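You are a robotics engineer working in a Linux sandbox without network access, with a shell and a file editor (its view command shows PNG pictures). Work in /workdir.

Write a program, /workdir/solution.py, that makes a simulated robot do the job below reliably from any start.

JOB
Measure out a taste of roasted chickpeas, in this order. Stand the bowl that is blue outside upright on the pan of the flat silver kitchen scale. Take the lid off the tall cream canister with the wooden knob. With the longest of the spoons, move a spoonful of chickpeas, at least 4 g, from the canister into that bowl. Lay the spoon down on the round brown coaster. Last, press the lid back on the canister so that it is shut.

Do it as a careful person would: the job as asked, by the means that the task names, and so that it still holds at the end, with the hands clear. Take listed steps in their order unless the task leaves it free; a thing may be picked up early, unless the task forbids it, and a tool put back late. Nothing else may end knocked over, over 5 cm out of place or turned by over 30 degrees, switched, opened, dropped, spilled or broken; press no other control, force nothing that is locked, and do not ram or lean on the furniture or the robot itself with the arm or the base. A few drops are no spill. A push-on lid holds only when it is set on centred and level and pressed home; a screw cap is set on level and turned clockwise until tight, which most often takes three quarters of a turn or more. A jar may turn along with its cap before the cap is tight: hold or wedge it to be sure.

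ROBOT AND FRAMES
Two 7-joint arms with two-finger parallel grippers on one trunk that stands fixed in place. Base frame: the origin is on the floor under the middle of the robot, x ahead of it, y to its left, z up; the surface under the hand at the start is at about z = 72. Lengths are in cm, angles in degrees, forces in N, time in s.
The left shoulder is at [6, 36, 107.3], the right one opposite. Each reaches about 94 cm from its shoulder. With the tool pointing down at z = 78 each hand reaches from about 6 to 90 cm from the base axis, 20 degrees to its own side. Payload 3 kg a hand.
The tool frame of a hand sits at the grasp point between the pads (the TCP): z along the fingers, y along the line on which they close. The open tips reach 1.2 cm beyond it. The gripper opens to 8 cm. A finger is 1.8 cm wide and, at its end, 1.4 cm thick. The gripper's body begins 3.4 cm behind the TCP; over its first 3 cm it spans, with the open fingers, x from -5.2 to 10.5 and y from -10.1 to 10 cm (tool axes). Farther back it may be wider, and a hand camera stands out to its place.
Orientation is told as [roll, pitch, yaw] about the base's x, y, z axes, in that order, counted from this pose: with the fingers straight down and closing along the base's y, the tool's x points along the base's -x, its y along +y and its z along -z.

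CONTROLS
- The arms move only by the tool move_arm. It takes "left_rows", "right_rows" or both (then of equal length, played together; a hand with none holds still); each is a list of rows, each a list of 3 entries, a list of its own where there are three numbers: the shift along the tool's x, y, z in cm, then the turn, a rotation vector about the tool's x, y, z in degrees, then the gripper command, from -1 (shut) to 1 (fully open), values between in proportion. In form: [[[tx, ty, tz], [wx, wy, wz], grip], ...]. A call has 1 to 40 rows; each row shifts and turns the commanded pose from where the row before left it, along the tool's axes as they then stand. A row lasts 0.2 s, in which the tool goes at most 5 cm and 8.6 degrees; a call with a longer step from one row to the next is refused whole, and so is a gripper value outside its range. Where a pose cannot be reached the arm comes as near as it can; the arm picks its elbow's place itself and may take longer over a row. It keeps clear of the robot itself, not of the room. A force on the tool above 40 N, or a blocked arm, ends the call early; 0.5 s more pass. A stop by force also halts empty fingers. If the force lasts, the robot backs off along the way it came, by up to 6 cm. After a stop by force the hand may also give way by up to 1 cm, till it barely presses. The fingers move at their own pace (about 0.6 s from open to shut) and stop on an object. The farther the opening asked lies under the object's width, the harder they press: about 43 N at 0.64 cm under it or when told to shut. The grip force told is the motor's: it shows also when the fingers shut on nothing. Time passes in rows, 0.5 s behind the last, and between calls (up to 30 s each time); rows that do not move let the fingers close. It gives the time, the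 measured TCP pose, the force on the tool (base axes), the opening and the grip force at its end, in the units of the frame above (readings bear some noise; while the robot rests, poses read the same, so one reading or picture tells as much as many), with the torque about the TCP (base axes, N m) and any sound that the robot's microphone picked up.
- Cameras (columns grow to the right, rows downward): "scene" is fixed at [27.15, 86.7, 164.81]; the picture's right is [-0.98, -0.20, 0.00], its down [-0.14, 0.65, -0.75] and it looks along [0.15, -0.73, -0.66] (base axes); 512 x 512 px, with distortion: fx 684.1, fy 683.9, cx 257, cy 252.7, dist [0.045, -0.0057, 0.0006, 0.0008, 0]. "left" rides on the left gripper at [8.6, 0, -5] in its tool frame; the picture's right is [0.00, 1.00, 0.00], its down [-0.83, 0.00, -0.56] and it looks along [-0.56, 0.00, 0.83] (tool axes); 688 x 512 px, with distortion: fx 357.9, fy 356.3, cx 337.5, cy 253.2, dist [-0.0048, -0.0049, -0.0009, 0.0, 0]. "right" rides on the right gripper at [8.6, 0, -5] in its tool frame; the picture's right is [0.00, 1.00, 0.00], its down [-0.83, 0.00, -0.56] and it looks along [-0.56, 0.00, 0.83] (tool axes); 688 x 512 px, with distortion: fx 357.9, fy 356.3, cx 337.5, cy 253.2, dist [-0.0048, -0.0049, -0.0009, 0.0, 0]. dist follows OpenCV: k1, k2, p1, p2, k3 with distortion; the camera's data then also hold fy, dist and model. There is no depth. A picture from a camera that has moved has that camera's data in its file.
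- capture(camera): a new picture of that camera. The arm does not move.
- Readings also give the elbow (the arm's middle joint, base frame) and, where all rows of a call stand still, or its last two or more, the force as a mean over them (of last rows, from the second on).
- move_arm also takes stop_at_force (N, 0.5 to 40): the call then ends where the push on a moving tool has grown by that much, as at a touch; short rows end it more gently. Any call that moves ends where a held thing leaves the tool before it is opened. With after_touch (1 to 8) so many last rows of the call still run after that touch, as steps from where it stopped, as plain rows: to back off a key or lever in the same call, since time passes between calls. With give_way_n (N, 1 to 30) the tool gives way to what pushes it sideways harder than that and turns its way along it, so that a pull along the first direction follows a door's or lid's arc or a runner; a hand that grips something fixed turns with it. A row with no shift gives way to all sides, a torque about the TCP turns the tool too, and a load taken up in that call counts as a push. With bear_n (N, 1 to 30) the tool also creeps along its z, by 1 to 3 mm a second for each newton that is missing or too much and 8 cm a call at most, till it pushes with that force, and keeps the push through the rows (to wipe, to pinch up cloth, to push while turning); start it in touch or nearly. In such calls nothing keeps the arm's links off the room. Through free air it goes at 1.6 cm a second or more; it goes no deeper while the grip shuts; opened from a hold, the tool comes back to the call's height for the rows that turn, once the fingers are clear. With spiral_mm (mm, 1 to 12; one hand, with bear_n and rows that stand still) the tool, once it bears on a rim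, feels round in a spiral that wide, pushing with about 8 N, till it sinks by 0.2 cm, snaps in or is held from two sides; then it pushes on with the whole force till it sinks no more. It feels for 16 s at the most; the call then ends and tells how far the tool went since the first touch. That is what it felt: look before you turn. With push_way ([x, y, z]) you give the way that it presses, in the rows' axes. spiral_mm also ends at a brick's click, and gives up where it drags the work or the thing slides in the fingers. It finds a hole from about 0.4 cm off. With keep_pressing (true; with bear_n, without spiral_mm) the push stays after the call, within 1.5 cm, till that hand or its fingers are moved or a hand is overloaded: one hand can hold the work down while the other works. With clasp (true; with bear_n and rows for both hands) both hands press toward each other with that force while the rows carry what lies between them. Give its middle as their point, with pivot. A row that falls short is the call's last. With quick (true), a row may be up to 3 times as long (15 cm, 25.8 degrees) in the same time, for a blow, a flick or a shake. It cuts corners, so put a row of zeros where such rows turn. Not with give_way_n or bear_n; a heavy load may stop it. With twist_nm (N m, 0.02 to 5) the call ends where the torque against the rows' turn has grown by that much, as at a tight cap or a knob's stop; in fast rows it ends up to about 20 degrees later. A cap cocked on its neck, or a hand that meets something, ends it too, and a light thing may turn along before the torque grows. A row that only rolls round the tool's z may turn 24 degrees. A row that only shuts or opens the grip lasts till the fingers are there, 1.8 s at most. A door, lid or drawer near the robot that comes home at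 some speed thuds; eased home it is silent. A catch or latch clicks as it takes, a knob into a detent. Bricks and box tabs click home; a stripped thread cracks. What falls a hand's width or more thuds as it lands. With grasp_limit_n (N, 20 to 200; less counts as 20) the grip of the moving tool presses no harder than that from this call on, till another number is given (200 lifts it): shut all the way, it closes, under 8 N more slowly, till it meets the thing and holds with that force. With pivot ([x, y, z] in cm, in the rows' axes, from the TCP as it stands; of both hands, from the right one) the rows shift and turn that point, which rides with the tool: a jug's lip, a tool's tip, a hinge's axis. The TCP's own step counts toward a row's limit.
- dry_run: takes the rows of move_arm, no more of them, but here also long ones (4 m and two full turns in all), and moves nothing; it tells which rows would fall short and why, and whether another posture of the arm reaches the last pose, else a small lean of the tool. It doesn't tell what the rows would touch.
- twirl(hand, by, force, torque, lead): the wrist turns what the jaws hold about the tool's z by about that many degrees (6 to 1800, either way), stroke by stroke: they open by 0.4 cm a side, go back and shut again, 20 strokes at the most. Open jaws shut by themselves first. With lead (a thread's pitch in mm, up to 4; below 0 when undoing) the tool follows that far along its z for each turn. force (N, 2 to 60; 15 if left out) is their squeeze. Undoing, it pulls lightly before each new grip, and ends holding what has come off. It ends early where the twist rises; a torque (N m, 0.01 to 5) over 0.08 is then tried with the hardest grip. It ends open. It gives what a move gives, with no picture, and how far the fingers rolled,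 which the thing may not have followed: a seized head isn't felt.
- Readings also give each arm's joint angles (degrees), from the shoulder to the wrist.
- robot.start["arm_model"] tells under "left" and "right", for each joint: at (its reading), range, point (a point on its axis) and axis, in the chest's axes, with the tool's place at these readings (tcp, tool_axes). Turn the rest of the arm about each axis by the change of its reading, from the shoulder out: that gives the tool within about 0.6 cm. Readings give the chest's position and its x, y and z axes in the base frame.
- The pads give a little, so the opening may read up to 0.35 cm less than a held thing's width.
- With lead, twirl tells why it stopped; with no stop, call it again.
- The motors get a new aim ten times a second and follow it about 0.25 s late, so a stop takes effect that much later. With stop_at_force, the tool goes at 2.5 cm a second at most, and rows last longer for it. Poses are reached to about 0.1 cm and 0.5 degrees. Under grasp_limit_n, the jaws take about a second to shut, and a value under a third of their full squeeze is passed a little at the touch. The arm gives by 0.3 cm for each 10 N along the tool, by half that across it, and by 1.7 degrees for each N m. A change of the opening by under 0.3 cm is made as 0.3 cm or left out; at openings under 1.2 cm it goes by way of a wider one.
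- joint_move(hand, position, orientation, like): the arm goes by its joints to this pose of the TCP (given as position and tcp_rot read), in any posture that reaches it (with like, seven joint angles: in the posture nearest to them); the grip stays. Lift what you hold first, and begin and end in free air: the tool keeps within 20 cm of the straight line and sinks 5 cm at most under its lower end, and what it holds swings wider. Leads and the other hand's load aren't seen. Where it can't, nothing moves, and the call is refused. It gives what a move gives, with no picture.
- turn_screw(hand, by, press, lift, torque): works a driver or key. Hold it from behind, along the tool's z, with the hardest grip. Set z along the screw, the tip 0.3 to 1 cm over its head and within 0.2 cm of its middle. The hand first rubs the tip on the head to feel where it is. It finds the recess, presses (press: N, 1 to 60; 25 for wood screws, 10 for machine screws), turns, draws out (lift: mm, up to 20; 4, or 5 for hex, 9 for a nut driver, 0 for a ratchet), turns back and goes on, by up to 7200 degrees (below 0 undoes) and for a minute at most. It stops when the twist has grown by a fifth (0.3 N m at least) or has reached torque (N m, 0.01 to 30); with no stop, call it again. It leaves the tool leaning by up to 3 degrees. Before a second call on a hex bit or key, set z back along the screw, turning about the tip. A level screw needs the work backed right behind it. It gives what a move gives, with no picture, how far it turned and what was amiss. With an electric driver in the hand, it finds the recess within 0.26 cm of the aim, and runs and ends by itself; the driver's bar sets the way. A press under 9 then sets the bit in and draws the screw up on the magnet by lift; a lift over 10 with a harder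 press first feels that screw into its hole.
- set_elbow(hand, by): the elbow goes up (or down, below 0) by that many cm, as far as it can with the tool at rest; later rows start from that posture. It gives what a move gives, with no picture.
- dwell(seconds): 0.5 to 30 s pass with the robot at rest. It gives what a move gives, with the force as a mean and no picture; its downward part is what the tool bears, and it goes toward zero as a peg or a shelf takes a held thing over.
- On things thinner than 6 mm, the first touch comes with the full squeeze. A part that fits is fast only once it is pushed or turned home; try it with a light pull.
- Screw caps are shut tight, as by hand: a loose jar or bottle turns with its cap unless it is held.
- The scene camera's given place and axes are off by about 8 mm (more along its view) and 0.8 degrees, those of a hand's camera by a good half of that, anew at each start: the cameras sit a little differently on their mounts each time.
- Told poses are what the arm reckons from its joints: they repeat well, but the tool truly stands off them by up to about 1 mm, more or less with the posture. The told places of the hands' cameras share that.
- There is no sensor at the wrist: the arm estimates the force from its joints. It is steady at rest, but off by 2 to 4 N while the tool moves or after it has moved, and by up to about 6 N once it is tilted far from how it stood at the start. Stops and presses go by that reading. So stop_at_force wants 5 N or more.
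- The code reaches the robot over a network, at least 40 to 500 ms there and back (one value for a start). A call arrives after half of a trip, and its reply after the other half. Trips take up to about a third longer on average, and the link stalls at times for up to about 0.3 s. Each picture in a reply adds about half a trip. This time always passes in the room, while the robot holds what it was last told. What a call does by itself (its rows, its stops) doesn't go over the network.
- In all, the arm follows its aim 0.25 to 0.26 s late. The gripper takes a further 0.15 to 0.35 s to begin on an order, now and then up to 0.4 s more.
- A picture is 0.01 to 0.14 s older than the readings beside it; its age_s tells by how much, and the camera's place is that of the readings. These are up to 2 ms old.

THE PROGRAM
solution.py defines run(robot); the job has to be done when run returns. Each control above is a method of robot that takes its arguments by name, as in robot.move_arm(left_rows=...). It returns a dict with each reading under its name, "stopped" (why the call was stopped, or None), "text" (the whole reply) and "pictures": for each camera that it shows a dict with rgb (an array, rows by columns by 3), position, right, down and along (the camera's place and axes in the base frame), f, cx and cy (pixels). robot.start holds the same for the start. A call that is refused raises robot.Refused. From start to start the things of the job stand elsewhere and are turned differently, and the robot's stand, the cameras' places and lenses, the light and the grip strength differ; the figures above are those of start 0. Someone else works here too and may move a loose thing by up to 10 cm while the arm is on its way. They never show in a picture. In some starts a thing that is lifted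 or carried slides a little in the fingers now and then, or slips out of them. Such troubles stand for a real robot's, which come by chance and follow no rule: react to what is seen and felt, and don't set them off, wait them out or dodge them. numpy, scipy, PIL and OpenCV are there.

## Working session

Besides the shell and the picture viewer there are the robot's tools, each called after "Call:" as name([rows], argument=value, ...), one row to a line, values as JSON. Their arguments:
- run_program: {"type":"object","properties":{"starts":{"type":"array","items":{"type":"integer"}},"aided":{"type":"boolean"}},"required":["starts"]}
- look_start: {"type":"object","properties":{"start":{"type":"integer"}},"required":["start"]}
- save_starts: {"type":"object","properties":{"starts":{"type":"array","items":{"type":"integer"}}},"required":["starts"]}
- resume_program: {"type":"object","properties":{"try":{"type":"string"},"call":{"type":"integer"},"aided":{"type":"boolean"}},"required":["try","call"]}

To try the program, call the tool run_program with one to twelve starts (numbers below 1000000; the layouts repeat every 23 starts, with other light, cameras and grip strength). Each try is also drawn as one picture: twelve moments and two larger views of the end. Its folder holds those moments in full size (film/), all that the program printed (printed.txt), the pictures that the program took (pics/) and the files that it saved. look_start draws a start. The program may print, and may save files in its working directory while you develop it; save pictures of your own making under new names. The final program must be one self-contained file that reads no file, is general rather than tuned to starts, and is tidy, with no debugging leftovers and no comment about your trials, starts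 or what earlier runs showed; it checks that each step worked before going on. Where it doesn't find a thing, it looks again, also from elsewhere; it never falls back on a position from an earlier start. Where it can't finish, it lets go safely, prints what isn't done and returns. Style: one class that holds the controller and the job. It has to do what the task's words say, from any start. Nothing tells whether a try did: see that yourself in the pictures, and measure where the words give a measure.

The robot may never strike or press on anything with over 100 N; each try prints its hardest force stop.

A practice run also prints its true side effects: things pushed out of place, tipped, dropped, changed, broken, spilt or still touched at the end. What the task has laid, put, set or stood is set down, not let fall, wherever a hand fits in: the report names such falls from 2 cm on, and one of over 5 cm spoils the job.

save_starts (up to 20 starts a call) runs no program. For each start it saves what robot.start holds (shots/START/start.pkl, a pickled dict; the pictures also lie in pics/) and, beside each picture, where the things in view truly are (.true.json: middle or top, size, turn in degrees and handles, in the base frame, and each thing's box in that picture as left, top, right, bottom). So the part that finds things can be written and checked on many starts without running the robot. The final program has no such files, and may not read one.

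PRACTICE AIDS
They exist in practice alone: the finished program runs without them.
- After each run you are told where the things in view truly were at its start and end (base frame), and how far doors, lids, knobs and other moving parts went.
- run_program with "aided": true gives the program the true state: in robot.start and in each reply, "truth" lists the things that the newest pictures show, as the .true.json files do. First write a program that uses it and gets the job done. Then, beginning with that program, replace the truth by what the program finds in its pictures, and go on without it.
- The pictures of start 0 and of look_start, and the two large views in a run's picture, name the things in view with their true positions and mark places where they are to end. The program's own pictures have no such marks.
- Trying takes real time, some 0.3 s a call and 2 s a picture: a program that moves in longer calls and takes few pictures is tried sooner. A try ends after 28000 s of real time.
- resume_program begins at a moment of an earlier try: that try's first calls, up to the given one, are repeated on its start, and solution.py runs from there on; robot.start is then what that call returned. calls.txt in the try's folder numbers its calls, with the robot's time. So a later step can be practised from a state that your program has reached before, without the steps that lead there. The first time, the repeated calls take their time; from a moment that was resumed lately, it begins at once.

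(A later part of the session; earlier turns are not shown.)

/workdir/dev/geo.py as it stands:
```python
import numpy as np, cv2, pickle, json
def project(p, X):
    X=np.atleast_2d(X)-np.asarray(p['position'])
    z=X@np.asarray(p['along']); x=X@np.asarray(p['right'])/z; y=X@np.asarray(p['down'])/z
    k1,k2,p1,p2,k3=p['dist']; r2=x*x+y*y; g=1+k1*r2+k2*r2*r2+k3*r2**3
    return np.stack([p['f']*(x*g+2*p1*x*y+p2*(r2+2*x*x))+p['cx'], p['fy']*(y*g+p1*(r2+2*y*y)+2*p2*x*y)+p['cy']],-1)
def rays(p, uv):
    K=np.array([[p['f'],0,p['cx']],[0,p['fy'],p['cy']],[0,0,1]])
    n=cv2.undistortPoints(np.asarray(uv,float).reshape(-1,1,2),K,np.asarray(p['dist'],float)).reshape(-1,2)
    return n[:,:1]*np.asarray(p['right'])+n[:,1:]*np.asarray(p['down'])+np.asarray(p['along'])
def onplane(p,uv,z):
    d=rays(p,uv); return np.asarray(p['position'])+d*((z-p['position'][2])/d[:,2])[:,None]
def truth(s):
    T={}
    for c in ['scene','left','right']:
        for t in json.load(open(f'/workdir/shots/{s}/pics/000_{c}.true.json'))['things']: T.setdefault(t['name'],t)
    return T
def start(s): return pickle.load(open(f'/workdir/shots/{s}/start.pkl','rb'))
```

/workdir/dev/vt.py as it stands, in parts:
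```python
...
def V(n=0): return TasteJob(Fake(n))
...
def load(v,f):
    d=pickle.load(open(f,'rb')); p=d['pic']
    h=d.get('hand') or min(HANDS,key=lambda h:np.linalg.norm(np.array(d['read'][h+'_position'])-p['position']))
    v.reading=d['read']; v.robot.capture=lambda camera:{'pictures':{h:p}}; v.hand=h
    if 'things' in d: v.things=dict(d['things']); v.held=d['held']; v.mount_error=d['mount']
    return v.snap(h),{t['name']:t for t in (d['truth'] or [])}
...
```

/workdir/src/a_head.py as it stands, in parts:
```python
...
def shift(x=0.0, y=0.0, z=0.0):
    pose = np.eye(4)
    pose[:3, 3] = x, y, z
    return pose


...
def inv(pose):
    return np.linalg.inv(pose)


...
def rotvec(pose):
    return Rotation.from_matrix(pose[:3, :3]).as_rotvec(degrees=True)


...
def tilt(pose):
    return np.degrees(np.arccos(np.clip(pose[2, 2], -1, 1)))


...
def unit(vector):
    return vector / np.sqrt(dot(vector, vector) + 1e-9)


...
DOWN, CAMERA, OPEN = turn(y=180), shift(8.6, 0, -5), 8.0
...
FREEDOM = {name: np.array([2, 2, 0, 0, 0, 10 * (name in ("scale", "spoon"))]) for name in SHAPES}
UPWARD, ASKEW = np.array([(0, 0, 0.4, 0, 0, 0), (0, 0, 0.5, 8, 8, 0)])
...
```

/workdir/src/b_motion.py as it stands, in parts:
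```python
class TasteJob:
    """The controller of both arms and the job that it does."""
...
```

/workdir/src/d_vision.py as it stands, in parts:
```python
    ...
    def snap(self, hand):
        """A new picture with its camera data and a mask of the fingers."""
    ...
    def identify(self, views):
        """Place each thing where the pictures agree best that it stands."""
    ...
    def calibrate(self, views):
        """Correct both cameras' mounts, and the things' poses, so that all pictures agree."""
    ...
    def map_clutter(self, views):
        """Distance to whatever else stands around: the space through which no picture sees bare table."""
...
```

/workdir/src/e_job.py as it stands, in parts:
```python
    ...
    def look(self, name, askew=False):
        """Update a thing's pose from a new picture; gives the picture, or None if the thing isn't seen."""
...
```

```bash
cd /workdir; cat src/a_head.py; cat dev/debug.py
```

```text
"""Spoon a taste of chickpeas from a lidded canister into a bowl on a kitchen scale.

Things are found with the hand cameras by matching their outlines. Grasps, places
and headings are chosen for reach and clearance. Poses are 4 x 4 matrices in the
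base frame; lengths are in cm and angles in degrees.
"""
import collections
import contextlib
import itertools
import re

import cv2
import numpy as np
from scipy import ndimage, optimize
from scipy.spatial.transform import Rotation


def shift(x=0.0, y=0.0, z=0.0):
    pose = np.eye(4)
    pose[:3, 3] = x, y, z
    return pose


def turn(x=0.0, y=0.0, z=0.0):
    """Rotation by a rotation vector."""
    pose = np.eye(4)
    pose[:3, :3] = cv2.Rodrigues(np.radians([x, y, z], dtype=float))[0]
    return pose


def nudge(delta):
    return shift(*delta[:3]) @ turn(*delta[3:])


def inv(pose):
    return np.linalg.inv(pose)


def place(pose, points):
    """Points of a frame as seen from outside it; with many poses, one set for each."""
    moved = np.asarray(points) @ np.swapaxes(pose[..., :3, :3], -1, -2)
    return moved + (pose[:3, 3] if pose.ndim == 2 else pose[..., None, :3, 3])


def rotvec(pose):
    return Rotation.from_matrix(pose[:3, :3]).as_rotvec(degrees=True)


def heading(pose):
    return np.degrees(np.arctan2(pose[1, 0] - pose[0, 1], pose[0, 0] + pose[1, 1]))


def attitude(tool):
    """A tool pose as its lean about x and y, and its yaw."""
    yaw = heading(tool @ DOWN)
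    return np.append(rotvec(turn(z=-yaw) @ tool @ DOWN)[:2], yaw)


def tilt(pose):
    return np.degrees(np.arccos(np.clip(pose[2, 2], -1, 1)))


def wrap(angle):
    return (angle + 180.0) % 360.0 - 180.0


def apart(a, b):
    """Level distance between two poses."""
    return float(np.linalg.norm(a[:2, 3] - b[:2, 3]))


def alike(a, b, distance, angle=180.0):
    step = inv(a) @ b
    return np.linalg.norm(step[:3, 3]) < distance and np.linalg.norm(rotvec(step)) <= angle


def levelled(pose, foot):
    """A pose stood upright at a height."""
    return shift(*pose[:2, 3], foot) @ turn(z=heading(pose))


def swing(x, y):
    """A turn about the pinched point, in the tool's frame."""
    return PINCH @ turn(x, y) @ inv(PINCH)


def dot(a, b):
    return (a * b).sum(-1, keepdims=True)


def unit(vector):
    return vector / np.sqrt(dot(vector, vector) + 1e-9)


def merit(room):
    """The worth of a margin: it rises steeply at first and levels off at a few cm."""
    return 1 - np.exp(-np.maximum(room, -10) / 1.5)


def lathe(*profile, count=96):
    """Points of a round body from its (radius, height) profile."""
    a = np.linspace(0, 2 * np.pi, count, endpoint=False)
    return np.vstack([np.c_[r * np.cos(a), r * np.sin(a), np.full(count, z)] for r, z in profile])


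def block(xs, ys, zs, step=99.0):
    """Grid of points that fills a box, corners included."""
    axes = [np.linspace(lo, hi, int(np.ceil((hi - lo) / step)) + 1) for lo, hi in (xs, ys, zs)]
    return np.array(list(itertools.product(*axes)))


def scale_plate():
    corner = lathe((2.0, 1.6), (2.0, 1.8), count=32)
    return np.vstack([corner + (x, y, 0) for x in (-9.0, 9.0) for y in (-6.5, 6.5)])


def spoon_bowl():
    shell = lathe((1.0, 1.4), (0.93, 0.95), (0.75, 0.5), (0.45, 0.15), count=48)
    x = shell[:, 0]
    return np.c_[6.43 + 3.02 * x, 1.93 * shell[:, 1] * (1 - 0.12 * x), shell[:, 2]]


def spoon_handle(first, last):
    return np.array([(x, side * half, z + up) for x, half, z in HANDLE[first:last + 1]
                     for side in (-1, 1) for up in (-0.08, 0.08)])


def handle_grip(from_end, lean, facing=180):
    """A tool pose in the spoon's frame, with the finger tips just above the table."""
    height = 0.1 + 1.2 * np.cos(np.radians(lean)) + 0.9 * abs(np.sin(np.radians(lean)))
    return shift(from_end - 9.45, 0, height) @ turn(y=-lean) @ turn(z=facing) @ DOWN


def tip_path(rim, *stations):
    """Spoon poses over a vessel, from its tip's (way past the middle, depth under the rim, pitch)."""
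    return np.array([shift(x, 0, rim - depth) @ turn(y=pitch) @ inv(SPOON_TIP) for x, depth, pitch in stations])


def scoop_path(depth):
    """Down into the canister, across it and up along its far wall, with the handle clear of the near rim."""
    depth = min(depth, 7.8)
    dig = [(1, depth - 0.7), (2.6, depth), (4.1, depth - 0.1), *((4.3, share * depth) for share in (0.75, 0.45, 0.1))]
    dig = [(x, down, np.degrees(np.arctan(down / (x + 5.1))) + 12) for x, down in dig]
    level = 2.5, -4, -8
    return tip_path(CANISTER_HEIGHT, level, (0.5, -2, 55), (0.2, depth - 2.6, 58), *dig, (4.1, -2, 0), level)


# The robot.
Posture = collections.namedtuple("Posture", "wrist roll bend twist")
HANDS = ("left", "right")
SIDE, OTHER = {"left": 1, "right": -1}, {"left": "right", "right": "left"}
SHOULDER = {hand: np.array([6.0, 36.0 * SIDE[hand], 107.3]) for hand in HANDS}
UPPER_ARM, FOREARM, WRIST_BACK, WRIST_ASIDE, SHOULDER_ROOM = 32.65, 39.3, 20.7, 8.8, 20.0
WRIST_MIDDLE, WRIST_SWING = {"left": -45.0, "right": 45.0}, 164.0
DOWN, CAMERA, OPEN = turn(y=180), shift(8.6, 0, -5), 8.0
FINGER = np.vstack([block((-1.2, 1.2), (-0.3, 1.8), (-1, 1.6)), block((-1.5, 1.5), (0.3, 3.3), (-4.5, -2))])
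HAND = np.vstack([block((-0.9, 0.9), (-2.7, 2.7), (1.2, 1.2)), block((-1.2, 1.2), (-4.3, 4.3), (-2, -2)),
                  block((-2.8, 2.8), (-10.2, 10.2), (-10.4, -3.4), 3.5), block((-5.2, -5.2), (-3, 3), (-7, -3.4)),
                  block((7, 10.5), (-1.7, 1.7), (-7, -3.4)), lathe((5, -14), (5, -20), (5, -26), count=8)])
# Stances of the left hand, mirrored for the right one: x, y, z, yaw and pitch.
SURVEY = ((48, 16, 112, 0, 18), (65, 16, 108, 0, 13), (58, 24, 110, -90, 8))
PARKED = (32, 52, 115, 0, 0)
# Where the hands meet, and the tool's pose as seen from a camera that looks steeply down.
MEETING, LOOK_DOWN = shift(58, 0, 104), turn(y=-20) @ turn(z=180) @ DOWN @ inv(CAMERA)

# The table and the things. A thing's frame lies in the middle of its foot.
TABLE, AREA, CELL = 72.0, (15.0, 110.0, -60.0, 60.0), 1.25
CANISTER_HEIGHT, LID_SEAT, BOWL_HEIGHT = 13.5, 12.1, 6.8
PAN, DISPLAY, BUTTON = shift(1.8, 0, 1.8), shift(-8.6, 0, 1.8), shift(-8.6, -5.5, 1.8)
SPOON_TIP, SPOON_HOLLOW, SPOON_REST = shift(9.45, 0, 1.4), (6.4, 0, 1.4), shift(-2.3, 0, 0.35) @ turn(y=-2)
# The spoon's handle from its end on: place along the spoon, half width, height.
HANDLE = np.array([(-9.45, 0.15, 0.25), (-9.3, 0.38, 0.23), (-8.9, 0.55, 0.17), (-7.2, 0.57, 0.15),
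                   (-5.6, 0.52, 0.42), (-1.6, 0.37, 1.07), (0.4, 0.28, 1.45), (2.1, 0.26, 1.68),
                   (3.5, 0.36, 1.48)])
# Weights on log red, green and blue: what is stronger inside an outline than outside.
BRIGHT, WHITE, DARK = (1 / 3, 1 / 3, 1 / 3), (1, 0, 0), (-1, 0, 0)
ORANGE, BLUE, MIRROR = (1, 0, -1), (-1, 0, 1), (0.33, 0.34, 0.33)
# Convex parts of each thing: points, contrast, the height at which a coarse search
# looks for it (or None), and whether the thing's other parts can hide it.
SHAPES = {
    "bowl": [(lathe((7.38, 6.8)), WHITE, 6.8, False),
             (lathe((7.62, 6.7), (7.38, 5.6), (6.85, 4.2), (6.0, 2.8), (4.75, 1.5), (3.3, 0.5), (3.2, 0)),
              BLUE, 6.7, False)],
    "scale": [(scale_plate(), BRIGHT, 1.8, False), (place(BUTTON, lathe((0.92, 0.2))), DARK, 2.0, False)],
    "coaster": [(lathe((4.97, 0.1), (4.97, 0.6)), ORANGE, 0.5, False)],
    "canister": [(lathe((5.3, 0), (5.3, 13.5)), BRIGHT, None, False), (lathe((5.1, 13.5)), ORANGE, 13.5, False)],
    "lid": [(lathe((5.57, 0), (5.57, 1.3), (5.4, 1.7), (4.8, 2.0), (3.0, 2.4)), BRIGHT, 1.3, False),
            (lathe((0.8, 3.45), (1.03, 3.7), (1.03, 4.0), (0.8, 4.27), (0.4, 4.4)), ORANGE, 3.85, False)],
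    "spoon": [(spoon_bowl(), MIRROR, 1.4, True), (spoon_handle(0, 4), MIRROR, 0.25, True),
              (spoon_handle(3, 6), MIRROR, 0.9, True), (spoon_handle(5, 8), MIRROR, None, True)],
}
BODY = {name: np.vstack([part[0] for part in parts]) for name, parts in SHAPES.items()}
# Each thing as an obstacle: a box's half length and half width, a rounding around it, its height.
SOLID = {"bowl": (0, 0, 7.6, 6.8), "scale": (9, 6.5, 2, 2.0), "coaster": (0, 0, 5, 0.6),
         "canister": (0, 0, 5.3, 13.5), "lid": (0, 0, 5.6, 4.4), "spoon": (7.8, 0, 1.7, 1.8)}
# How far a pose's six coordinates may be off: on a level base, on top of that when askew, as the fingers
# shut, and in the fingers.
FREEDOM = {name: np.array([2, 2, 0, 0, 0, 10 * (name in ("scale", "spoon"))]) for name in SHAPES}
UPWARD, ASKEW = np.array([(0, 0, 0.4, 0, 0, 0), (0, 0, 0.5, 8, 8, 0)])
ROLLED, PITCHED, PROPPED = np.array([(0, 0, 0.4, 8, 0, 0), (0, 0, 0, 0, 8, 0), (0, 0, 0.5, 3, 8, 0)])
SHOVED = {"bowl": (2, 2, 0.4, 0, 0, 0), "lid": (2, 2, 0.4, 0, 0, 0), "spoon": (0.1, 2, 0.2, 0, 0, 10)}
SLIDE = {"bowl": (0.3, 0.2, 0.5, 6, 6, 0), "lid": (0.4, 0.3, 0.3, 3, 4, 0), "spoon": (0.1, 0.15, 0.05, 0, 1.5, 1.5)}
# How a held thing may have slipped: turns about the tool's x and y through the pinched point, and a way backward.
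PINCH = shift(-0.6, 0, 0.7)
SLIPS = {"bowl": [(0, 0, 0), (-5, 0, 0), (5, 0, 0)], "lid": [(0, 0, 0)],
         "spoon": [*itertools.product([0], range(8, -57, -4), [0]),
                   *itertools.product([0], range(0, -17, -4), (0.6, 1.2, 1.8))]}

# Handling. Grips are tool poses in a thing's frame.
HEADINGS = np.array([turn(z=yaw) for yaw in range(0, 360, 15)])
RIM_GRIPS = np.array([shift(7.05, 0, 5.8) @ turn(y=12) @ turn(z=side) @ DOWN for side in (90, -90)])
KNOB_GRIP = shift(z=3.95) @ DOWN
# The spoon scoops in a grip near its middle, where its load does not twist it in the fingers.
SCOOP_GRIPS = np.array([handle_grip(*grip) for grip in ((8, 29), (7.3, 25), (8, 35), (6.8, 23))])
CARRY_GRIPS = np.array([handle_grip(*grip) for grip in itertools.product((5, 7.5, 10), (15, 0), (180, 0))])
END_GRIPS = np.array([handle_grip(2.5, lean, facing) for lean in (15, 0) for facing in (180, 0)])
# Where shut fingers may press on the spoon to drag it, level pulls in three stages, and what they may pass over.
TOUCHES = np.vstack([shift(x, 0, 1.4) @ HEADINGS @ DOWN for x in (6.4, -7.5, -1)])
PULLS = np.array([[yaw @ shift(way) @ inv(yaw) for way in (2, 4, 6)] for yaw in HEADINGS])
LOW_THINGS = "spoon", "coaster"
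GAP = {"bowl": 3.5, "lid": 4.6, "spoon": 2.6}
GRIP_WIDTH = {"bowl": (0.55, 1.6), "lid": (0.7, 2.4), "spoon": (0.08, 1.4)}
LIFTS = (0, 1, 2, 3, 4.5, 6, 8, 10, 13, 16, 20, 25, 30)
HOVER, GUARD_N, LEAST_ROOM, DIG = 13.0, 7.0, 0.4, 2.3
POUR = tip_path(BOWL_HEIGHT, (2, -4, -8), (2.5, -1.2, 6), (3, 1.5, 20), (2.6, 3, 33), (1.8, 3.9, 46), (1, 4.3, 58),
                (0, 4, 69), (-0.7, 3.4, 80))
# How a spoon may lie that has fallen: hollow down, or leaning in a vessel.
UPTURN = shift(2.1) @ turn(y=-2.8) @ turn(x=180) @ shift(-2.1, 0, -1.76)
IN_CANISTER = shift(-5.2, 0, CANISTER_HEIGHT) @ turn(y=35) @ shift(0.9, 0, -1.14)
IN_BOWL = shift(-7.4, 0, BOWL_HEIGHT) @ turn(y=29) @ shift(4.5, 0, -0.5)
LEANING = (("canister", IN_CANISTER), ("canister", IN_CANISTER @ UPTURN),
           ("bowl", IN_BOWL), ("bowl", IN_BOWL @ shift(-1.7) @ UPTURN))
# The scale shows whole grams, so a gain of 5 proves at least 4 g.
WANTED_GRAMS, MOST_SPOONFULS = 5, 4
# The display's digits at 8 cells to the cm, and as pictures of twice that size.
FONT = """
..++++... ...+++... ..++++... ..++++... .....++.. .+++++++. ...+++... ++++++++. ..++++... ..++++...
.+#####.. .++##+... .+#####+. .+#####+. ....+##+. .#######. .+#####.. +#######. .+#####.. .+####+..
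.##+.+#+. .+###+... +##+.+#+. +##+++##. ...+###+. .##+..... .##+++#+. .+++++#+. +##..+#+. +##++##+.
+##..+#+. .+++#+... .++..+##. .++..+##. ...####+. .##...... .##...... .....+#.. +#+..+#+. +#+..+#+.
+#+...##. ...+#+... .....+#+. .....+#+. ..+#++#+. .##++++.. +#+.++... ....+#+.. .##..+#+. +#+...##.
+#+...##. ...+#+... ....+##.. ...+##+.. .+#+.+#+. .######+. +######.. ....##... ..####+.. +##..+##.
+#+...##. ...+#+... ...+##+.. ...+###+. .#+..+#+. .++..+##. +##+.+#+. ...+#+... .+#++##+. .+##+###.
+#+...##. ...+#+... ..+##.... .....+##. +#+++##+. ......##+ +#+...##. ...##.... +#+...##. ..++++##.
.#+..+#+. ...+#+... .+#+..... .++...##+ +#######+ ......##+ +#+...##. ..+#+.... +#+...##. ......#+.
.##+.+#+. ...+#+... +##+..... +##+.+##. .....##+. .##+.+##. .##+.+#+. ..+#+.... +#+..+##. .++..+#+.
.+####+.. .++####+. +#######. .+#####+. .....+#.. .+#####+. .+#####.. ..##+.... .###+##+. .+####+..
...+++... .+++++++. .+++++++. ..++++... ......+.. ..++++... ...+++... ..++..... ..++++... ..++++...
"""
DIGITS = [cv2.resize(np.float32([[".+#".index(c) for c in row] for row in FONT.split()[digit::10]]), None, fx=2, fy=2)
          for digit in range(10)]


# ---- development harness (not part of the final program)
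import pickle, time, traceback, json
NAMES={'bowl':'rinsing bowl','scale':'kitchen scale','coaster':'coaster','canister':'chickpea canister','lid':'lid','spoon':'spoon'}
class Spy:
    def __init__(s, robot): s.r=robot; s.start=robot.start; s.Refused=robot.Refused; s.truth={}; s.calls=0; s.fresh={}
    def __getattr__(s, name):
        def call(**kw):
            d=getattr(s.r,name)(**kw); s.calls+=1; s.last=d
            if d.get('truth') is not None and d.get('pictures'):
                s.fresh={t['name']:t for t in d['truth']}; s.truth.update(s.fresh)
            return d
        return call
class Debug(TasteJob):
    def __init__(s, robot):
        super().__init__(Spy(robot)); s.log=open('log.txt','w'); s.n=0; s.notes=[]
    def say(s,*a): print(f"[{s.robot.calls} {s.reading['clock']:.0f}s]",*a,file=s.log,flush=True)
    def err(s,name):
        t=s.robot.fresh.get(NAMES[name])
        if not t: return ''
        c=place(s.things[name],(0,0,{'bowl':3.4,'scale':.9,'coaster':.3,'canister':6.75,'lid':2.2,'spoon':.9}[name]))
        return f"err={(c-t['centre']).round(2).tolist()} tilt={tilt(s.things[name]):.0f}/{t.get('tilt')}"+(f" yaw={wrap(heading(s.things[name])-t['yaw']):.0f}" if name=='spoon' else '')
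    def snap(s,hand):
        v=super().snap(hand); s.n+=1; p=v['picture']
        pickle.dump({'pic':p,'truth':list(s.robot.fresh.values()),'read':{k:x for k,x in s.reading.items() if k not in('pictures','text','truth')},'things':dict(s.things),'held':s.held,'in_hand':s.in_hand,'bias':s.hold_bias,'droop':s.droop,'mount':s.mount_error,'hand':hand},open(f'p{s.n:02d}.pkl','wb'))
        return v
    drop_at=None
    def send(s,paths,**o):
        if s.held=='spoon' and s.drop_at is not None:
            h=s.hand; k=s.drop_at; s.drop_at-=len(paths[h])
            if s.drop_at<0:
                s.drop_at=None; rows=s.rows({h:paths[h][:k+1]})[h+'_rows']+[[[0,0,0],[0,0,0],0]]*3
                s.reading=s.robot.move_arm(**{h+'_rows':rows}); s.say('DROP',place(inv(s.things['canister'])@s.tool()@s.in_hand,(9.45,0,1.4)).round(1)); return s.stay(4)
        try: super().send(paths,**o)
        finally:
            h=list(paths)[0]; r=s.reading; d=inv(paths[h][-1])@s.tool(h)
            s.say(' mv',h[0],len(paths[h]),o or '',r[h+'_position'],f"d={np.linalg.norm(d[:3,3]):.2f}/{np.linalg.norm(rotvec(d)):.1f}",'F',r[h+'_wrist_force'],'w',r[h+'_gripper_width'],'q',np.round(r[h+'_joint angles']).astype(int).tolist(),f"tw={s.posture(h,s.tool(h)).twist:.0f}",r.get('heard') or '',(r['stopped'] or '').replace('stopped in ','')[:70])
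    def fit(s,view,name,*a,**k):
        r=super().fit(view,name,*a,**k); s.fits.append(f'{r[1]:.2f}/{len(r[2])}'); return r
    fits=[]
    def look(s,name,*a,**k):
        s.fits=[]; old=s.things[name]; r=super().look(name,*a,**k)
        s.say('look',f'p{s.n:02d}',name,r is not None,s.fits if len(s.fits)<6 else s.fits[:1]+sorted(s.fits[1:])[-3:],f'moved={apart(old,s.things[name]):.2f}',s.err(name))
        if apart(old,s.things[name])>1.5: s.notes.append(f'{name} moved {apart(old,s.things[name]):.0f}@{s.robot.calls}')
        return r
    def grasp(s,name):
        s.fits=[]; r=super().grasp(name); s.say('grasp',f'p{s.n:02d}',name,r,s.fits,s.err(name),'in_hand',s.in_hand[:3,3].round(2),'bias',s.hold_bias[:3,3].round(2),rotvec(s.hold_bias).round(1)); return r
    def check_hold(s):
        s.fits=[]; old=s.in_hand; name=s.held; r=super().check_hold(); d=s.in_hand@inv(old)
        if not s.fits: return r
        s.say('hold',f'p{s.n:02d}',name,[s.fits[0],max(s.fits[1:])],d[:3,3].round(2),rotvec(d).round(1),s.err(name)); return r
    def spoon_is_upturned(s):
        s.fits=[]; r=super().spoon_is_upturned(); s.say('UPTURNED',f'p{s.n:02d}',r,s.fits,s.err('spoon')); s.notes.append(f'upturned {r}'); return r
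    def plan_drag(s):
        r=super().plan_drag(); s.say('DRAG',r[0],(inv(s.things['spoon'])@r[1])[:3,3].round(1),r[2][:2,3].round(1)); s.notes.append('drag'); return r
    def triangulate(s,views,name,pose,fr):
        s.fits=[]; r,q=super().triangulate(views,name,pose,fr); old=s.things[name]; s.things[name]=r; s.say('TRI',f'p{s.n:02d}',s.fits[-3:],s.err(name),'roll',round(np.degrees(np.arctan2(r[2,1],r[2,2])))); s.things[name]=old
        if 'leaning' not in s.notes[-1:]: s.notes.append('leaning')
        return r,q
    def in_reach(s,path):
        r=super().in_reach(path)
        if not r: s.say('NOREACH',path[0][:3,3].round(0),attitude(path[0]).round(0),s.robot.last.get('text')[:200])
        return r
    def fill_depth(s,view):
        r=super().fill_depth(view); s.say('fill',f'p{s.n:02d}',round(r,1)); s.notes.append(f'fill {r:.1f}'); return r
    def read_display(s,view):
        r=super().read_display(view); s.say('display',f'p{s.n:02d}',r); s.notes.append(r); return r
    def recover(s,t):
        s.say('RECOVER',traceback.format_stack()[-2][:0]); return super().recover(t)
    def attempt(s,step):
        s.say('STEP',step.__name__)
        def wrapped():
            try: step()
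            except Exception as e: s.say('ERROR',e,[f'{f.name}:{f.lineno}' for f in traceback.extract_tb(e.__traceback__)][1:]); raise
        r=super().attempt(wrapped)
        if step.__name__=='survey':
            s.say(' '.join(f"{n}{(p[:2,3]-s.robot.truth[NAMES[n]]['centre'][:2]).round(2)}" for n,p in s.things.items() if NAMES[n] in s.robot.truth))
            pickle.dump((s.things,s.clutter,s.table_box,s.mount_error),open('survey.pkl','wb'))
        return r
def run(robot):
    job=Debug(robot)
    try: job.run()
    except Exception as e:
        job.say(traceback.format_exc()); print('CRASH',repr(e)[:150])
    print(job.notes)
```

```bash
cd /workdir/runs/056_start177/pics; cat 046_left.json; python3 - <<'E'
import cv2,numpy as np
fs=['046','049','052','057','059','063']
ims=[cv2.resize(cv2.imread(f+'_left.png'),None,fx=0.75,fy=0.75,interpolation=cv2.INTER_AREA) for f in fs]
for f,im in zip(fs,ims): cv2.putText(im,f,(5,20),0,0.7,(0,255,255),2)
cv2.imwrite('/workdir/dev/m0.png',np.vstack([np.hstack(ims[:3]),np.hstack(ims[3:])]))
E
```

```text
{"position": [45.62, -15.07, 93.13], "right": [-0.1072, -0.9591, -0.2622], "down": [-0.8295, -0.0591, 0.5554], "along": [-0.5482, 0.277, -0.7892], "f": 357.9, "cx": 337.5, "cy": 253.2, "fy": 356.3, "dist": [-0.0048, -0.0049, -0.0009, 0.0, 0], "model": "radial", "age_s": 0.042}
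```

View /workdir/dev/m0.png

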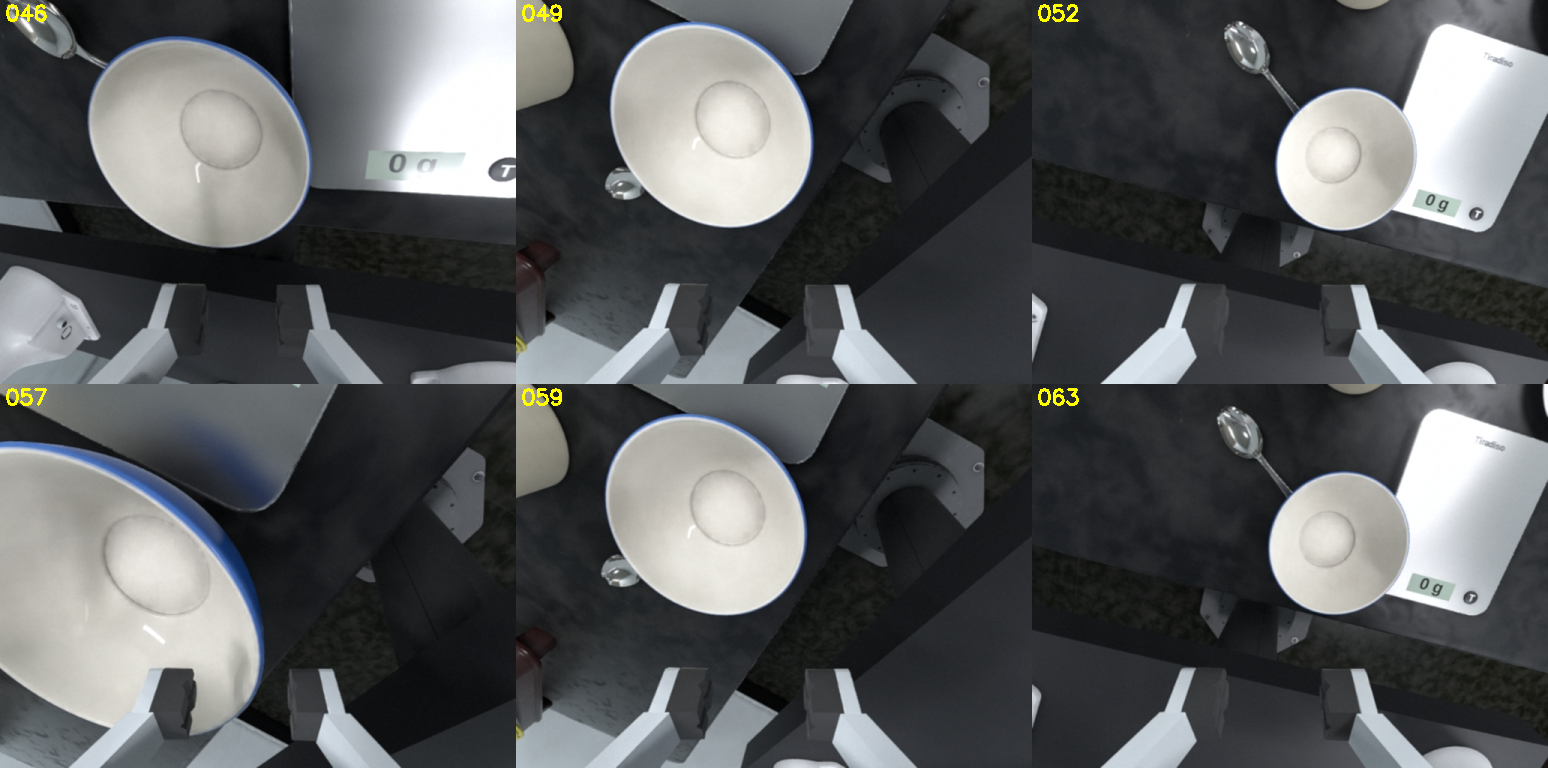

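```bash
cd /workdir; cat src/b_motion.py src/c_plan.py
```

```text
class TasteJob:
    """The controller of both arms and the job that it does."""

    def __init__(self, robot):
        self.robot = robot
        self.reading = robot.start
        self.opening = dict.fromkeys(HANDS, OPEN)
        self.set_out = {hand: self.tool(hand) for hand in HANDS}
        self.mount_error = dict.fromkeys(HANDS, np.eye(4))
        self.things = {}
        self.clutter = None
        self.table_box = None
        self.hand = "left"
        self.held = self.lost = self.last_sound = None
        self.in_hand = self.hold_bias = np.eye(4)
        self.good_grip = self.laden = self.spoon_rolled = self.spoon_fell = False
        self.fill, self.droop = 5.0, 0.0
        self.spoonfuls = 0
        self.empty_grams, self.grams = np.nan, 0.0

    # ------------------------------------------------------------------ moving

    def tool(self, hand=None):
        hand = hand or self.hand
        pose = shift(*self.reading[hand + "_position"])
        pose[:3, :3] = Rotation.from_euler("xyz", self.reading[hand + "_tcp_rot"], degrees=True).as_matrix()
        return pose @ DOWN

    @staticmethod
    def stance(hand, x, y, z, yaw, pitch):
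        return shift(x, SIDE[hand] * y, z) @ turn(z=SIDE[hand] * yaw) @ turn(y=pitch) @ DOWN

    def rows(self, paths):
        """The arguments of a call that leads hands through poses, one a row."""
        rows = {}
        for hand, path in paths.items():
            steps = [inv(a) @ b for a, b in zip([self.tool(hand), *path], path)]
            rows[hand + "_rows"] = [[step[:3, 3].tolist(), rotvec(step).tolist(), self.opening[hand] / 4 - 1]
                                    for step in steps]
        return rows

    def send(self, paths, **options):
        """Make one call, and note any sound and whether the held thing is still there."""
        self.reading = self.robot.move_arm(**self.rows(paths), **options)
        for sound in re.findall("snap|pop", str(self.reading.get("heard"))):
            self.last_sound = sound
        if self.held:
            self.things[self.held] = self.tool() @ self.in_hand
            if self.reading[self.hand + "_gripper_width"] < GRIP_WIDTH[self.held][0]:
                self.lost, self.held, self.laden = self.held, None, False
                raise RuntimeError(f"the {self.lost} slipped out of the fingers")

    def play(self, paths, **options):
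        """Follow paths of any length; False if a hand stopped short.

        The bowl is carried in short calls, since it can sink onto the table without leaving the fingers.
        """
        length, most = max(map(len, paths.values())), 2 if self.held == "bowl" and not options else 40
        for first in range(0, length, most):
            piece = {hand: (path + path[-1:] * length)[first:min(first + most, length)] for hand, path in paths.items()}
            self.send(piece, **options)
            if self.reading["stopped"] or not all(alike(self.tool(h), piece[h][-1], 0.8, 3.0) for h in piece):
                return False
        return True

    @staticmethod
    def winding(hand, pose, twist):
        """The tool's yaw, counted in the full turns that go with about this twist of the arm."""
        x, y, _ = pose[:3, 3] - SHOULDER[hand]
        about = np.degrees(np.arctan2(y, x)) + twist
        return about + wrap(heading(pose @ DOWN) - about)

    def route(self, hand, goals, step=3.0, spin=7.5, pivot=(0, 0, 0), far=False):
        """Poses through the goals, on which the point `pivot` of the tool's frame goes straight.

        The tool takes the shortest turn, but on a `far` way the one that the wrist's stop allows.
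        """
        poses = [self.tool(hand)]
        roll, bend, twist = self.reading[hand + "_joint angles"][4:]
        yaw = self.winding(hand, poses[0], SIDE[hand] * (twist + roll * np.cos(np.radians(bend))))
        for goal in goals:
            a, b = (np.append(place(pose, pivot), attitude(pose)) for pose in (poses[-1], goal))
            wound = self.winding(hand, goal, self.posture(hand, goal).twist + WRIST_MIDDLE[hand] / 2)
            a[5], yaw = yaw, wound if far else yaw + wrap(b[5] - yaw)
            b[5] = yaw
            count = int(max(np.linalg.norm((b - a)[:3]) / step, np.linalg.norm((b - a)[3:]) / spin)) + 1
            for mix in np.linspace(a, b, count + 1)[1:]:
                poses.append(shift(*mix[:3]) @ turn(z=mix[5]) @ turn(*mix[3:5]) @ DOWN @ inv(shift(*pivot)))
        return poses[1:]

    def move(self, goals, step=3.0, spin=7.5, pivot=(0, 0, 0), **options):
        return self.play({self.hand: self.route(self.hand, goals, step, spin, pivot)}, **options)

    def go(self, goals, *pace, **options):
        """Like `move`, but the hand has to arrive."""
        arrived = self.move(goals, *pace, **options)
        if not arrived and not self.reading["stopped"] and alike(self.tool(), goals[-1], 3.0, 5.0):
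            arrived = self.move(goals[-1:], *pace, **options)
        if not arrived:
            raise RuntimeError(f"the {self.hand} hand stopped short: {self.reading['stopped'] or 'out of reach'}")

    def rise(self, height, step=3.0):
        self.go([shift(z=height) @ self.tool()], step)

    def stay(self, rows=1, **options):
        self.send({self.hand: [self.tool()] * rows}, **options)

    def set_jaws(self, opening):
        self.opening[self.hand] = opening
        self.stay(3)

    def pace(self):
        """Step, turn and pivot of a row, to suit what is held."""
        if self.laden:
            return 1.0, 3.0, place(self.in_hand, SPOON_HOLLOW)
        if self.held:
            return 1.3 if self.held == "bowl" else 2.2, 5.5, self.in_hand[:3, 3]
        return 3.2, 7.5, (0, 0, 0)

    def way(self, goal):
        """Poses that lead to a goal over or round what is in the way; a load is kept as low as may be."""
        if alike(self.tool(), goal, 4.0, 30.0):
            return [goal]
        far = not alike(self.tool(), goal, 10.0, 30.0)
        line = np.array([self.tool(), *self.route(self.hand, [goal], *self.pace(), far)])
        across = unit(np.cross(goal[:3, 3] - line[0, :3, 3], (0, 0, 1)))
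        inward = unit((SHOULDER[self.hand] - line[:, :3, 3].mean(0)) * (1, 1, 0))
        bows = [np.zeros(3), *(size * side for size in (5, 10, 16) for side in (across, -across, inward))]
        wanted, toll = {None: 3.0, "spoon": 2.5}.get(self.held, 1.3), 3.0 if self.held else 0.5
        detours = [(toll * lift + np.linalg.norm(bow), lift, bow) for lift in LIFTS for bow in bows]
        best, least = None, np.inf
        for cost, lift, bow in sorted(detours, key=lambda detour: detour[0]):
            if cost >= least:
                break
            path = line.copy()
            path[:, :3, 3] += np.sin(np.linspace(0, np.pi, len(line)))[:, None] * bow
            path[:, 2, 3] = np.maximum(path[:, 2, 3], line[:, 2, 3].min() + lift)
            want = np.maximum(wanted - self.hand_room(self.hand, path, load=self.load()), 0)
            want += np.maximum(1.0 - self.arm_room(self.hand, path), 0)
            cost += 100 * (want.max() + want.mean())
            if cost < least:
                best, least = path, cost
        return [pose for pose in (*best, goal) if not alike(pose, line[0], 0.05, 0.1)]

    def in_reach(self, path):
        """Whether the working hand gets to a path and along it, as the robot itself reckons."""
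        way = self.way(path[0])[:-1]
        poses = [*way[::len(way) // 20 + 2], *path]
        return "fall short" not in self.robot.dry_run(**self.rows({self.hand: poses}))["text"]

    def travel(self, goal):
        step, spin, pivot = self.pace()
        self.set_out[self.hand] = self.tool()
        self.go(self.way(goal), 1.25 * step, 1.1 * spin, pivot)

    def joints_home(self):
        """Go by the joints to the pose and posture in which the arm began, or to that posture first; False if not."""
        home, here = ([reading[self.hand + key] for key in ("_position", "_tcp_rot", "_joint angles")]
                      for reading in (self.robot.start, self.reading))
        for stops in ([home], [here, home]):
            with contextlib.suppress(self.robot.Refused):
                for position, orientation, _ in stops:
                    self.reading = self.robot.joint_move(
                        hand=self.hand, position=position, orientation=orientation, like=home[2])
                return True
        return False

    def unwind(self):
        """Free an arm that has run into its joints' stops: from above here, above where it set out, or on its way."""
        raised = [shift(z=max(TABLE + 30 - pose[2, 3], 1)) @ pose for pose in (self.tool(), self.set_out[self.hand])]
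        for goal in (*raised, shift(*self.robot.start[self.hand + "_position"]) @ DOWN):
            self.move(self.way(goal), *self.pace())
            if self.tool()[2, 3] > TABLE + 20 and self.joints_home():
                break
        self.stay()

    def use(self, hand):
        """Make a hand the working one, with the other one out of its way."""
        self.hand = OTHER[hand]
        self.park()
        self.hand = hand

    def park(self):
        goal = self.stance(self.hand, *PARKED)
        if not alike(self.tool(), goal, 2.0):
            self.travel(goal)

    # ------------------------------------------------------------------ planning

    @staticmethod
    def posture(hand, poses):
        """With the elbow up: the wrist's place, the forearm's roll, the wrist's bend and its twist for tool poses."""
        across, along = poses[..., :3, 0], poses[..., :3, 2]
        wrist = flange = poses[..., :3, 3] - WRIST_BACK * along
        for _ in range(3):
            line = wrist - SHOULDER[hand]
            reach, line = np.sqrt(dot(line, line)), unit(line)
            cosine = (reach ** 2 + FOREARM ** 2 - UPPER_ARM ** 2) / (2 * reach * FOREARM)
            slope, under = np.arccos(np.clip(cosine, -1, 1)) + np.radians(12), unit(line * line[..., 2:] - (0, 0, 1))
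            forearm = np.cos(slope) * line + np.sin(slope) * under
            outward = unit(forearm - dot(forearm, along) * along)
            wrist = flange - WRIST_ASIDE * outward
        inward = np.cos(slope) * under - np.sin(slope) * line
        angles = (np.arctan2(dot(np.cross(forearm, inward), along), dot(inward, along)),
                  np.arccos(np.clip(dot(forearm, along), -1, 1)),
                  np.arctan2(dot(np.cross(outward, across), along), -dot(outward, across)))
        roll, bend, twist = np.degrees(angles)[..., 0]
        return Posture(wrist, roll, bend, WRIST_MIDDLE[hand] + wrap(twist - WRIST_MIDDLE[hand]))

    def arm_room(self, hand, poses):
        """Margin to the shoulders, the arm's full stretch, a straight wrist and the wrist's stop, all scaled as cm."""
        wrist, _, bend, twist = self.posture(hand, poses)
        joints = wrist, poses[..., :3, 3] - WRIST_BACK * poses[..., :3, 2]
        margins = [np.linalg.norm((joint - shoulder)[..., :2], axis=-1) - SHOULDER_ROOM
                   for joint in joints for shoulder in SHOULDER.values()]
        stretch = UPPER_ARM + FOREARM - 0.5 - np.linalg.norm(wrist - SHOULDER[hand], axis=-1)
        to_stop = WRIST_SWING - np.abs(twist - WRIST_MIDDLE[hand])
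        return np.minimum.reduce([*margins, stretch, bend / 6, to_stop / 10])

    def clearance(self, points, ignore=()):
        """Distance from points to the nearest thing or clutter."""
        cells = (points - (AREA[0], AREA[2], TABLE + CELL / 2)) / CELL
        nearest = ndimage.map_coordinates(self.clutter, np.moveaxis(cells, -1, 0), order=1, mode="nearest")
        for name, pose in self.things.items():
            if name != self.held and name not in ignore:
                length, width, rounding, height = SOLID[name]
                local = place(inv(pose), points)
                side = np.hypot(*np.moveaxis(np.maximum(np.abs(local[..., :2]) - (length, width), 0), -1, 0)) - rounding
                top = local[..., 2] - height
                gap = np.hypot(np.maximum(side, 0), np.maximum(top, 0)) + np.minimum(np.maximum(side, top), 0)
                nearest = np.minimum(nearest, gap)
        return nearest

    def ground(self, name, pose):
        """Height of the surface under a thing at this place."""
        if name == "lid" and (self.lid_is_on() or apart(pose, self.things["canister"]) < 3):
            return TABLE + LID_SEAT
        x, y, _ = np.abs(place(inv(self.things["scale"]), pose[:3, 3]))
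        return TABLE + PAN[2, 3] * (name != "scale" and x < 11 and y < 8.5)

    def load(self):
        """Points of the held thing in the tool's frame."""
        return place(self.in_hand, BODY[self.held][::5]) if self.held else np.zeros((0, 3))

    def hand_room(self, hand, poses, ignore=(), load=np.zeros((0, 3))):
        wrist = self.posture(hand, poses).wrist
        wrist = np.minimum(self.clearance(wrist[..., None, :], ignore)[..., 0], wrist[..., 2] - TABLE) - 6.5
        return np.minimum(self.clearance(place(poses, np.vstack([HAND, load])), ignore).min(-1), wrist)

    def room(self, hand, poses, ignore=(), load=np.zeros((0, 3))):
        return np.minimum(self.hand_room(hand, poses, ignore, load), self.arm_room(hand, poses))

    def effort(self, hand, poses):
        """A small cost for the wrist's turn from its present pose to each of these."""
        return np.abs(self.posture(hand, poses).twist - self.posture(hand, self.tool(hand)).twist) / 1500

    def roomiest(self, paths, ignore=(), cost=0.0):
        """Index of the best among paths of the working hand, an array of shape (paths, poses, 4, 4)."""
        hand, arm = self.hand_room(self.hand, paths, ignore).min(1), self.arm_room(self.hand, paths).min(1)
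        strain = np.abs(self.posture(self.hand, paths).roll).max(1) / 250
        worth = merit(hand) + merit(arm) - strain ** 2 - self.effort(self.hand, paths[:, 0]) - cost
        room = np.minimum(hand, arm)
        ranking = [index for index in np.argsort(-worth - 10 * (room > 0)) if room[index] > -0.5]
        if not ranking:
            raise RuntimeError(f"the {self.hand} hand has no room")
        return next((index for index in ranking[:8] if room[index] > 0 and self.in_reach(paths[index])), ranking[0])

    def plan_transfer(self, name, grips, target, base):
        """Hand and grip with which a round thing is best brought to a target pose on the thing `base`."""
        plans = []
        for hand, grip in itertools.product(HANDS, grips):
            picks = self.things[name] @ HEADINGS @ grip
            room = self.room(hand, picks, (name,))
            there = self.room(hand, target @ HEADINGS @ grip, (name, base))
            twist = self.posture(hand, picks).twist[:, None] - self.posture(hand, target @ HEADINGS @ grip).twist
            worth = (merit(np.minimum(room[:, None], there)) - np.abs(twist) / 1000).max(1) - self.effort(hand, picks)
            best = worth.argmax()
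            plans.append((worth[best] + 0.05 * (hand == self.hand), hand, HEADINGS[best] @ grip))
        return max(plans, key=lambda plan: plan[0])[1:]

    def spoon_room(self, hand, grips, name, path):
        """For each grip, the margin with which the hand leads the spoon along a path at a thing."""
        poses = self.things[name] @ HEADINGS[:, None, None] @ path[:, None] @ grips
        return self.room(hand, poses, (name, *LOW_THINGS)).min(1).max(0)

    def plan_spoon(self, grips, scooping):
        """Hand and grip for what the spoon has still to do, and whether it can be taken so where it lies."""
        plans = []
        for hand in HANDS:
            pick = self.room(hand, self.things["spoon"] @ grips, LOW_THINGS)
            work = rest = self.spoon_room(hand, grips, "coaster", SPOON_REST[None])
            if scooping:
                work = np.minimum(self.spoon_room(hand, grips, "canister", scoop_path(self.fill + DIG)[2:]),
                                  self.spoon_room(hand, grips, "bowl", POUR))
            for index, grip in enumerate(grips):
                worth = sum(weight * max(merit(room[index]) + (room[index] > LEAST_ROOM), floor)
                            for weight, room, floor in ((1.0, work, -np.inf), (0.6, pick, 0), (0.3, rest, 0)))
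                plans.append((worth - 0.4 * index / len(grips), hand, grip, pick[index] > LEAST_ROOM))
        return max(plans, key=lambda plan: plan[0])[1:]

    def any_spoon_grip(self, grips):
        """Hand and grip with which the spoon is most easily taken up just to move it, and whether they have room."""
        rooms = np.array([self.room(hand, self.things["spoon"] @ grips, LOW_THINGS) for hand in HANDS])
        hand, grip = np.unravel_index(np.argmax(merit(rooms) - 0.01 * np.arange(len(grips))), rooms.shape)
        return HANDS[hand], grips[grip], rooms[hand, grip] > 0

    def plan_drag(self):
        """Hand, its pose on the spoon and a pull that brings the spoon to where it is easier to grip."""
        spoons, touches = PULLS @ self.things["spoon"], self.things["spoon"] @ TOUCHES
        gap = self.clearance(place(spoons, BODY["spoon"][::3]), LOW_THINGS).min((1, 2))
        grip = np.max([self.room(hand, spoons[:, -1:] @ CARRY_GRIPS, LOW_THINGS).max(1) for hand in HANDS], 0)
        room = np.array([np.minimum(self.room(hand, touches, LOW_THINGS),
                                    self.room(hand, PULLS[:, -1:] @ touches, LOW_THINGS)) for hand in HANDS])
        worth = merit(room) + np.minimum(grip, 10 * gap)[:, None] / 5 + 10 * (room > 0)
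        hand, pull, touch = np.unravel_index(worth.argmax(), worth.shape)
        if room[hand, pull, touch] < -0.5:
            raise RuntimeError("the spoon lies out of the hands' reach")
        return HANDS[hand], touches[touch], PULLS[pull, -1]

    def spoon_space(self):
        """Points low over the table that the hand needs to take the spoon up and to lay it down."""
        hand, grip, _ = self.plan_spoon(SCOOP_GRIPS, True)
        rests = self.things["coaster"] @ HEADINGS @ SPOON_REST @ grip
        poses = [self.things["spoon"] @ grip, rests[self.room(hand, rests, LOW_THINGS).argmax()]]
        points = np.vstack(place(np.array(poses), HAND))
        return points[points[:, 2] < TABLE + 7]

    def pan_place(self):
        """The bowl's place on the pan: a little aside if it would crowd the spoon."""
        pan = self.things["scale"] @ PAN
        x, y, _ = place(inv(pan) @ self.things["spoon"], (-4.5, 0, 0))
        return pan @ shift(y=-1.5 * np.sign(y) if np.hypot(x, y) < 21 else 0.0)

    def free_place(self, next_hand, next_grip, reserved=None):
        """A pose on the bare table for the held thing, from which a hand can take it up again."""
        low, high = self.table_box
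        spots = block((low[0], high[0]), (low[1], high[1]), (TABLE, TABLE), 2.5)
        spots = spots[self.clearance(spots + (0, 0, 0.5)) > SOLID[self.held][2] + 1]
        poses = (np.array([shift(*spot) for spot in spots])[:, None] @ HEADINGS[::2]).reshape(-1, 4, 4)
        points = place(poses, BODY[self.held][::5])
        room = np.minimum(points[..., :2] - low, high - points[..., :2]).min((1, 2)) + 3
        room = np.minimum(room, 0.6 * self.clearance(points).min(1))
        if reserved is not None:
            gap = np.linalg.norm(poses[:, None, :2, 3] - reserved[:, :2], axis=2).min(1) - SOLID[self.held][2]
            room = np.minimum(room, np.maximum(gap, 0.6 + 0.05 * gap))
        cost = np.linalg.norm(poses[:, :2, 3] - self.things[self.held][:2, 3], axis=1) / 300
        keep = np.argsort(cost - merit(room))[:900]
        poses, tools = poses[keep], self.holding(poses[keep])
        room = np.minimum.reduce([room[keep], self.room(self.hand, tools), self.room(next_hand, poses @ next_grip)])
        if not len(room) or room.max() < 0:
            raise RuntimeError(f"there is no free place for the {self.held}")
        return poses[np.argmax(merit(room) - cost[keep] - self.effort(self.hand, tools))]
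```

```bash
cd /workdir/dev; cat > replay.py <<'E'
# offline replay from a final-build run's pics + json
from vt import *
from PIL import Image
def pic(run,name):
    f=f'/workdir/runs/{run}/pics/{name}'
    p=json.load(open(f+'.json')); p['rgb']=np.array(Image.open(f+'.png').convert('RGB')); return p
def setview(v,run,name,width=8.0):
    p=pic(run,name); h=name.split('_')[1]
    told=np.eye(4); told[:3]=np.column_stack([p[k] for k in("right","down","along","position")])
    cam=np.eye(4); cam[:3,0]=(0,1,0); cam[:3,1]=unit(np.array([-0.83,0,-0.56])); cam[:3,2]=unit(np.array([-0.56,0,0.83])); cam[:3,3]=(8.6,0,-5)
    tool=told@inv(cam)
    v.reading=dict(v.reading); v.reading[h+'_position']=tool[:3,3]; v.reading[h+'_tcp_rot']=Rotation.from_matrix((tool@inv(DOWN))[:3,:3]).as_euler('xyz',degrees=True); v.reading[h+'_gripper_width']=width
    v.robot.capture=lambda camera:{'pictures':{h:p}}; v.hand=h
    return v.snap(h)
def surveyed(run):
    v=V(int(run.split('start')[1]))
    names=sorted(os.path.basename(f)[:-4] for f in glob.glob(f'/workdir/runs/{run}/pics/*.png'))[3:9]
    views=[setview(v,run,n) for n in names]
    v.identify(views); v.calibrate(views); v.map_clutter(views)
    return v
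E
cat > t177.py <<'E'
from replay import *
run='056_start177'; v=surveyed(run)
print({n:p[:3,3].round(1).tolist() for n,p in v.things.items()})
F=TasteJob.fit
def fit(s,view,name,*a,**k):
    r=F(s,view,name,*a,**k); print('    fit',r[0][:3,3].round(2),'tilt %.1f'%tilt(r[0]),rotvec(r[0]).round(1),'%.2f/%d'%(r[1],len(r[2]))); return r
TasteJob.fit=fit
v.things['bowl']=shift(38,-6,72)
for n,askew in (('046',1),('049',0),('052',0),('057',0),('059',0),('063',0)):
    setview(v,run,n+'_left',3.5); print(n); r=v.look('bowl',askew); print('  ->',r is not None,v.things['bowl'][:3,3].round(2),tilt(v.things['bowl']).round(1))
print('askew each')
for n in ('046','049','052','057','059','063'):
    view=setview(v,run,n+'_left',3.5); print(n); v.fit(view,'bowl',v.things['bowl'],FREEDOM['bowl']+ASKEW)
E
python3 t177.py
```

```text
{'bowl': [37.1, 21.1, 72.0], 'scale': [43.9, -21.0, 72.0], 'coaster': [85.0, 1.9, 72.0], 'spoon': [43.0, 1.4, 72.0], 'lid': [59.4, -3.3, 84.1], 'canister': [59.4, -3.3, 72.0]}
046
    fit [37.67 -6.1  72.28] tilt 4.5 [4.4 1.1 0. ] 0.80/257
  -> True [37.67 -6.1  72.  ] 0.0
049
    fit [37.87 -6.23 72.31] tilt 0.0 [0. 0. 0.] 0.42/133
    fit [37.76 -6.75 72.12] tilt 0.0 [0. 0. 0.] 0.42/134
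  -> False [37.67 -6.1  72.  ] 0.0
052
    fit [37.72 -6.74 72.31] tilt 0.0 [0. 0. 0.] 0.65/194
    fit [37.72 -6.74 72.3 ] tilt 0.0 [0. 0. 0.] 0.65/194
  -> True [37.72 -6.74 72.  ] 0.0
057
    fit [37.86 -6.74 71.92] tilt 0.0 [0. 0. 0.] 0.29/55
    fit [37.92 -7.02 71.92] tilt 0.0 [0. 0. 0.] 0.33/62
  -> False [37.72 -6.74 72.  ] 0.0
059
    fit [37.76 -6.73 72.14] tilt 0.0 [0. 0. 0.] 0.40/129
    fit [37.76 -6.73 72.14] tilt 0.0 [0. 0. 0.] 0.41/130
  -> False [37.72 -6.74 72.  ] 0.0
063
    fit [37.7  -6.71 72.29] tilt 0.0 [0. 0. 0.] 0.66/198
    fit [37.7  -6.71 72.29] tilt 0.0 [0. 0. 0.] 0.66/198
  -> True [37.7  -6.71 72.  ] 0.0
askew each
046
    fit [37.67 -6.1  72.28] tilt 4.7 [4.6 1.1 0. ] 0.81/259
049
    fit [37.87 -6.12 72.25] tilt 5.0 [ 4.9 -1.   0. ] 0.81/260
052
    fit [37.63 -6.06 72.37] tilt 6.0 [5.9 1.1 0. ] 0.78/233
057
    fit [37.63 -6.18 72.04] tilt 4.8 [4.6 1.6 0. ] 0.68/127
059
    fit [37.87 -6.1  72.26] tilt 4.9 [ 4.9 -0.9  0. ] 0.80/257
063
    fit [37.62 -6.06 72.37] tilt 5.8 [5.7 1.  0. ] 0.78/233
```

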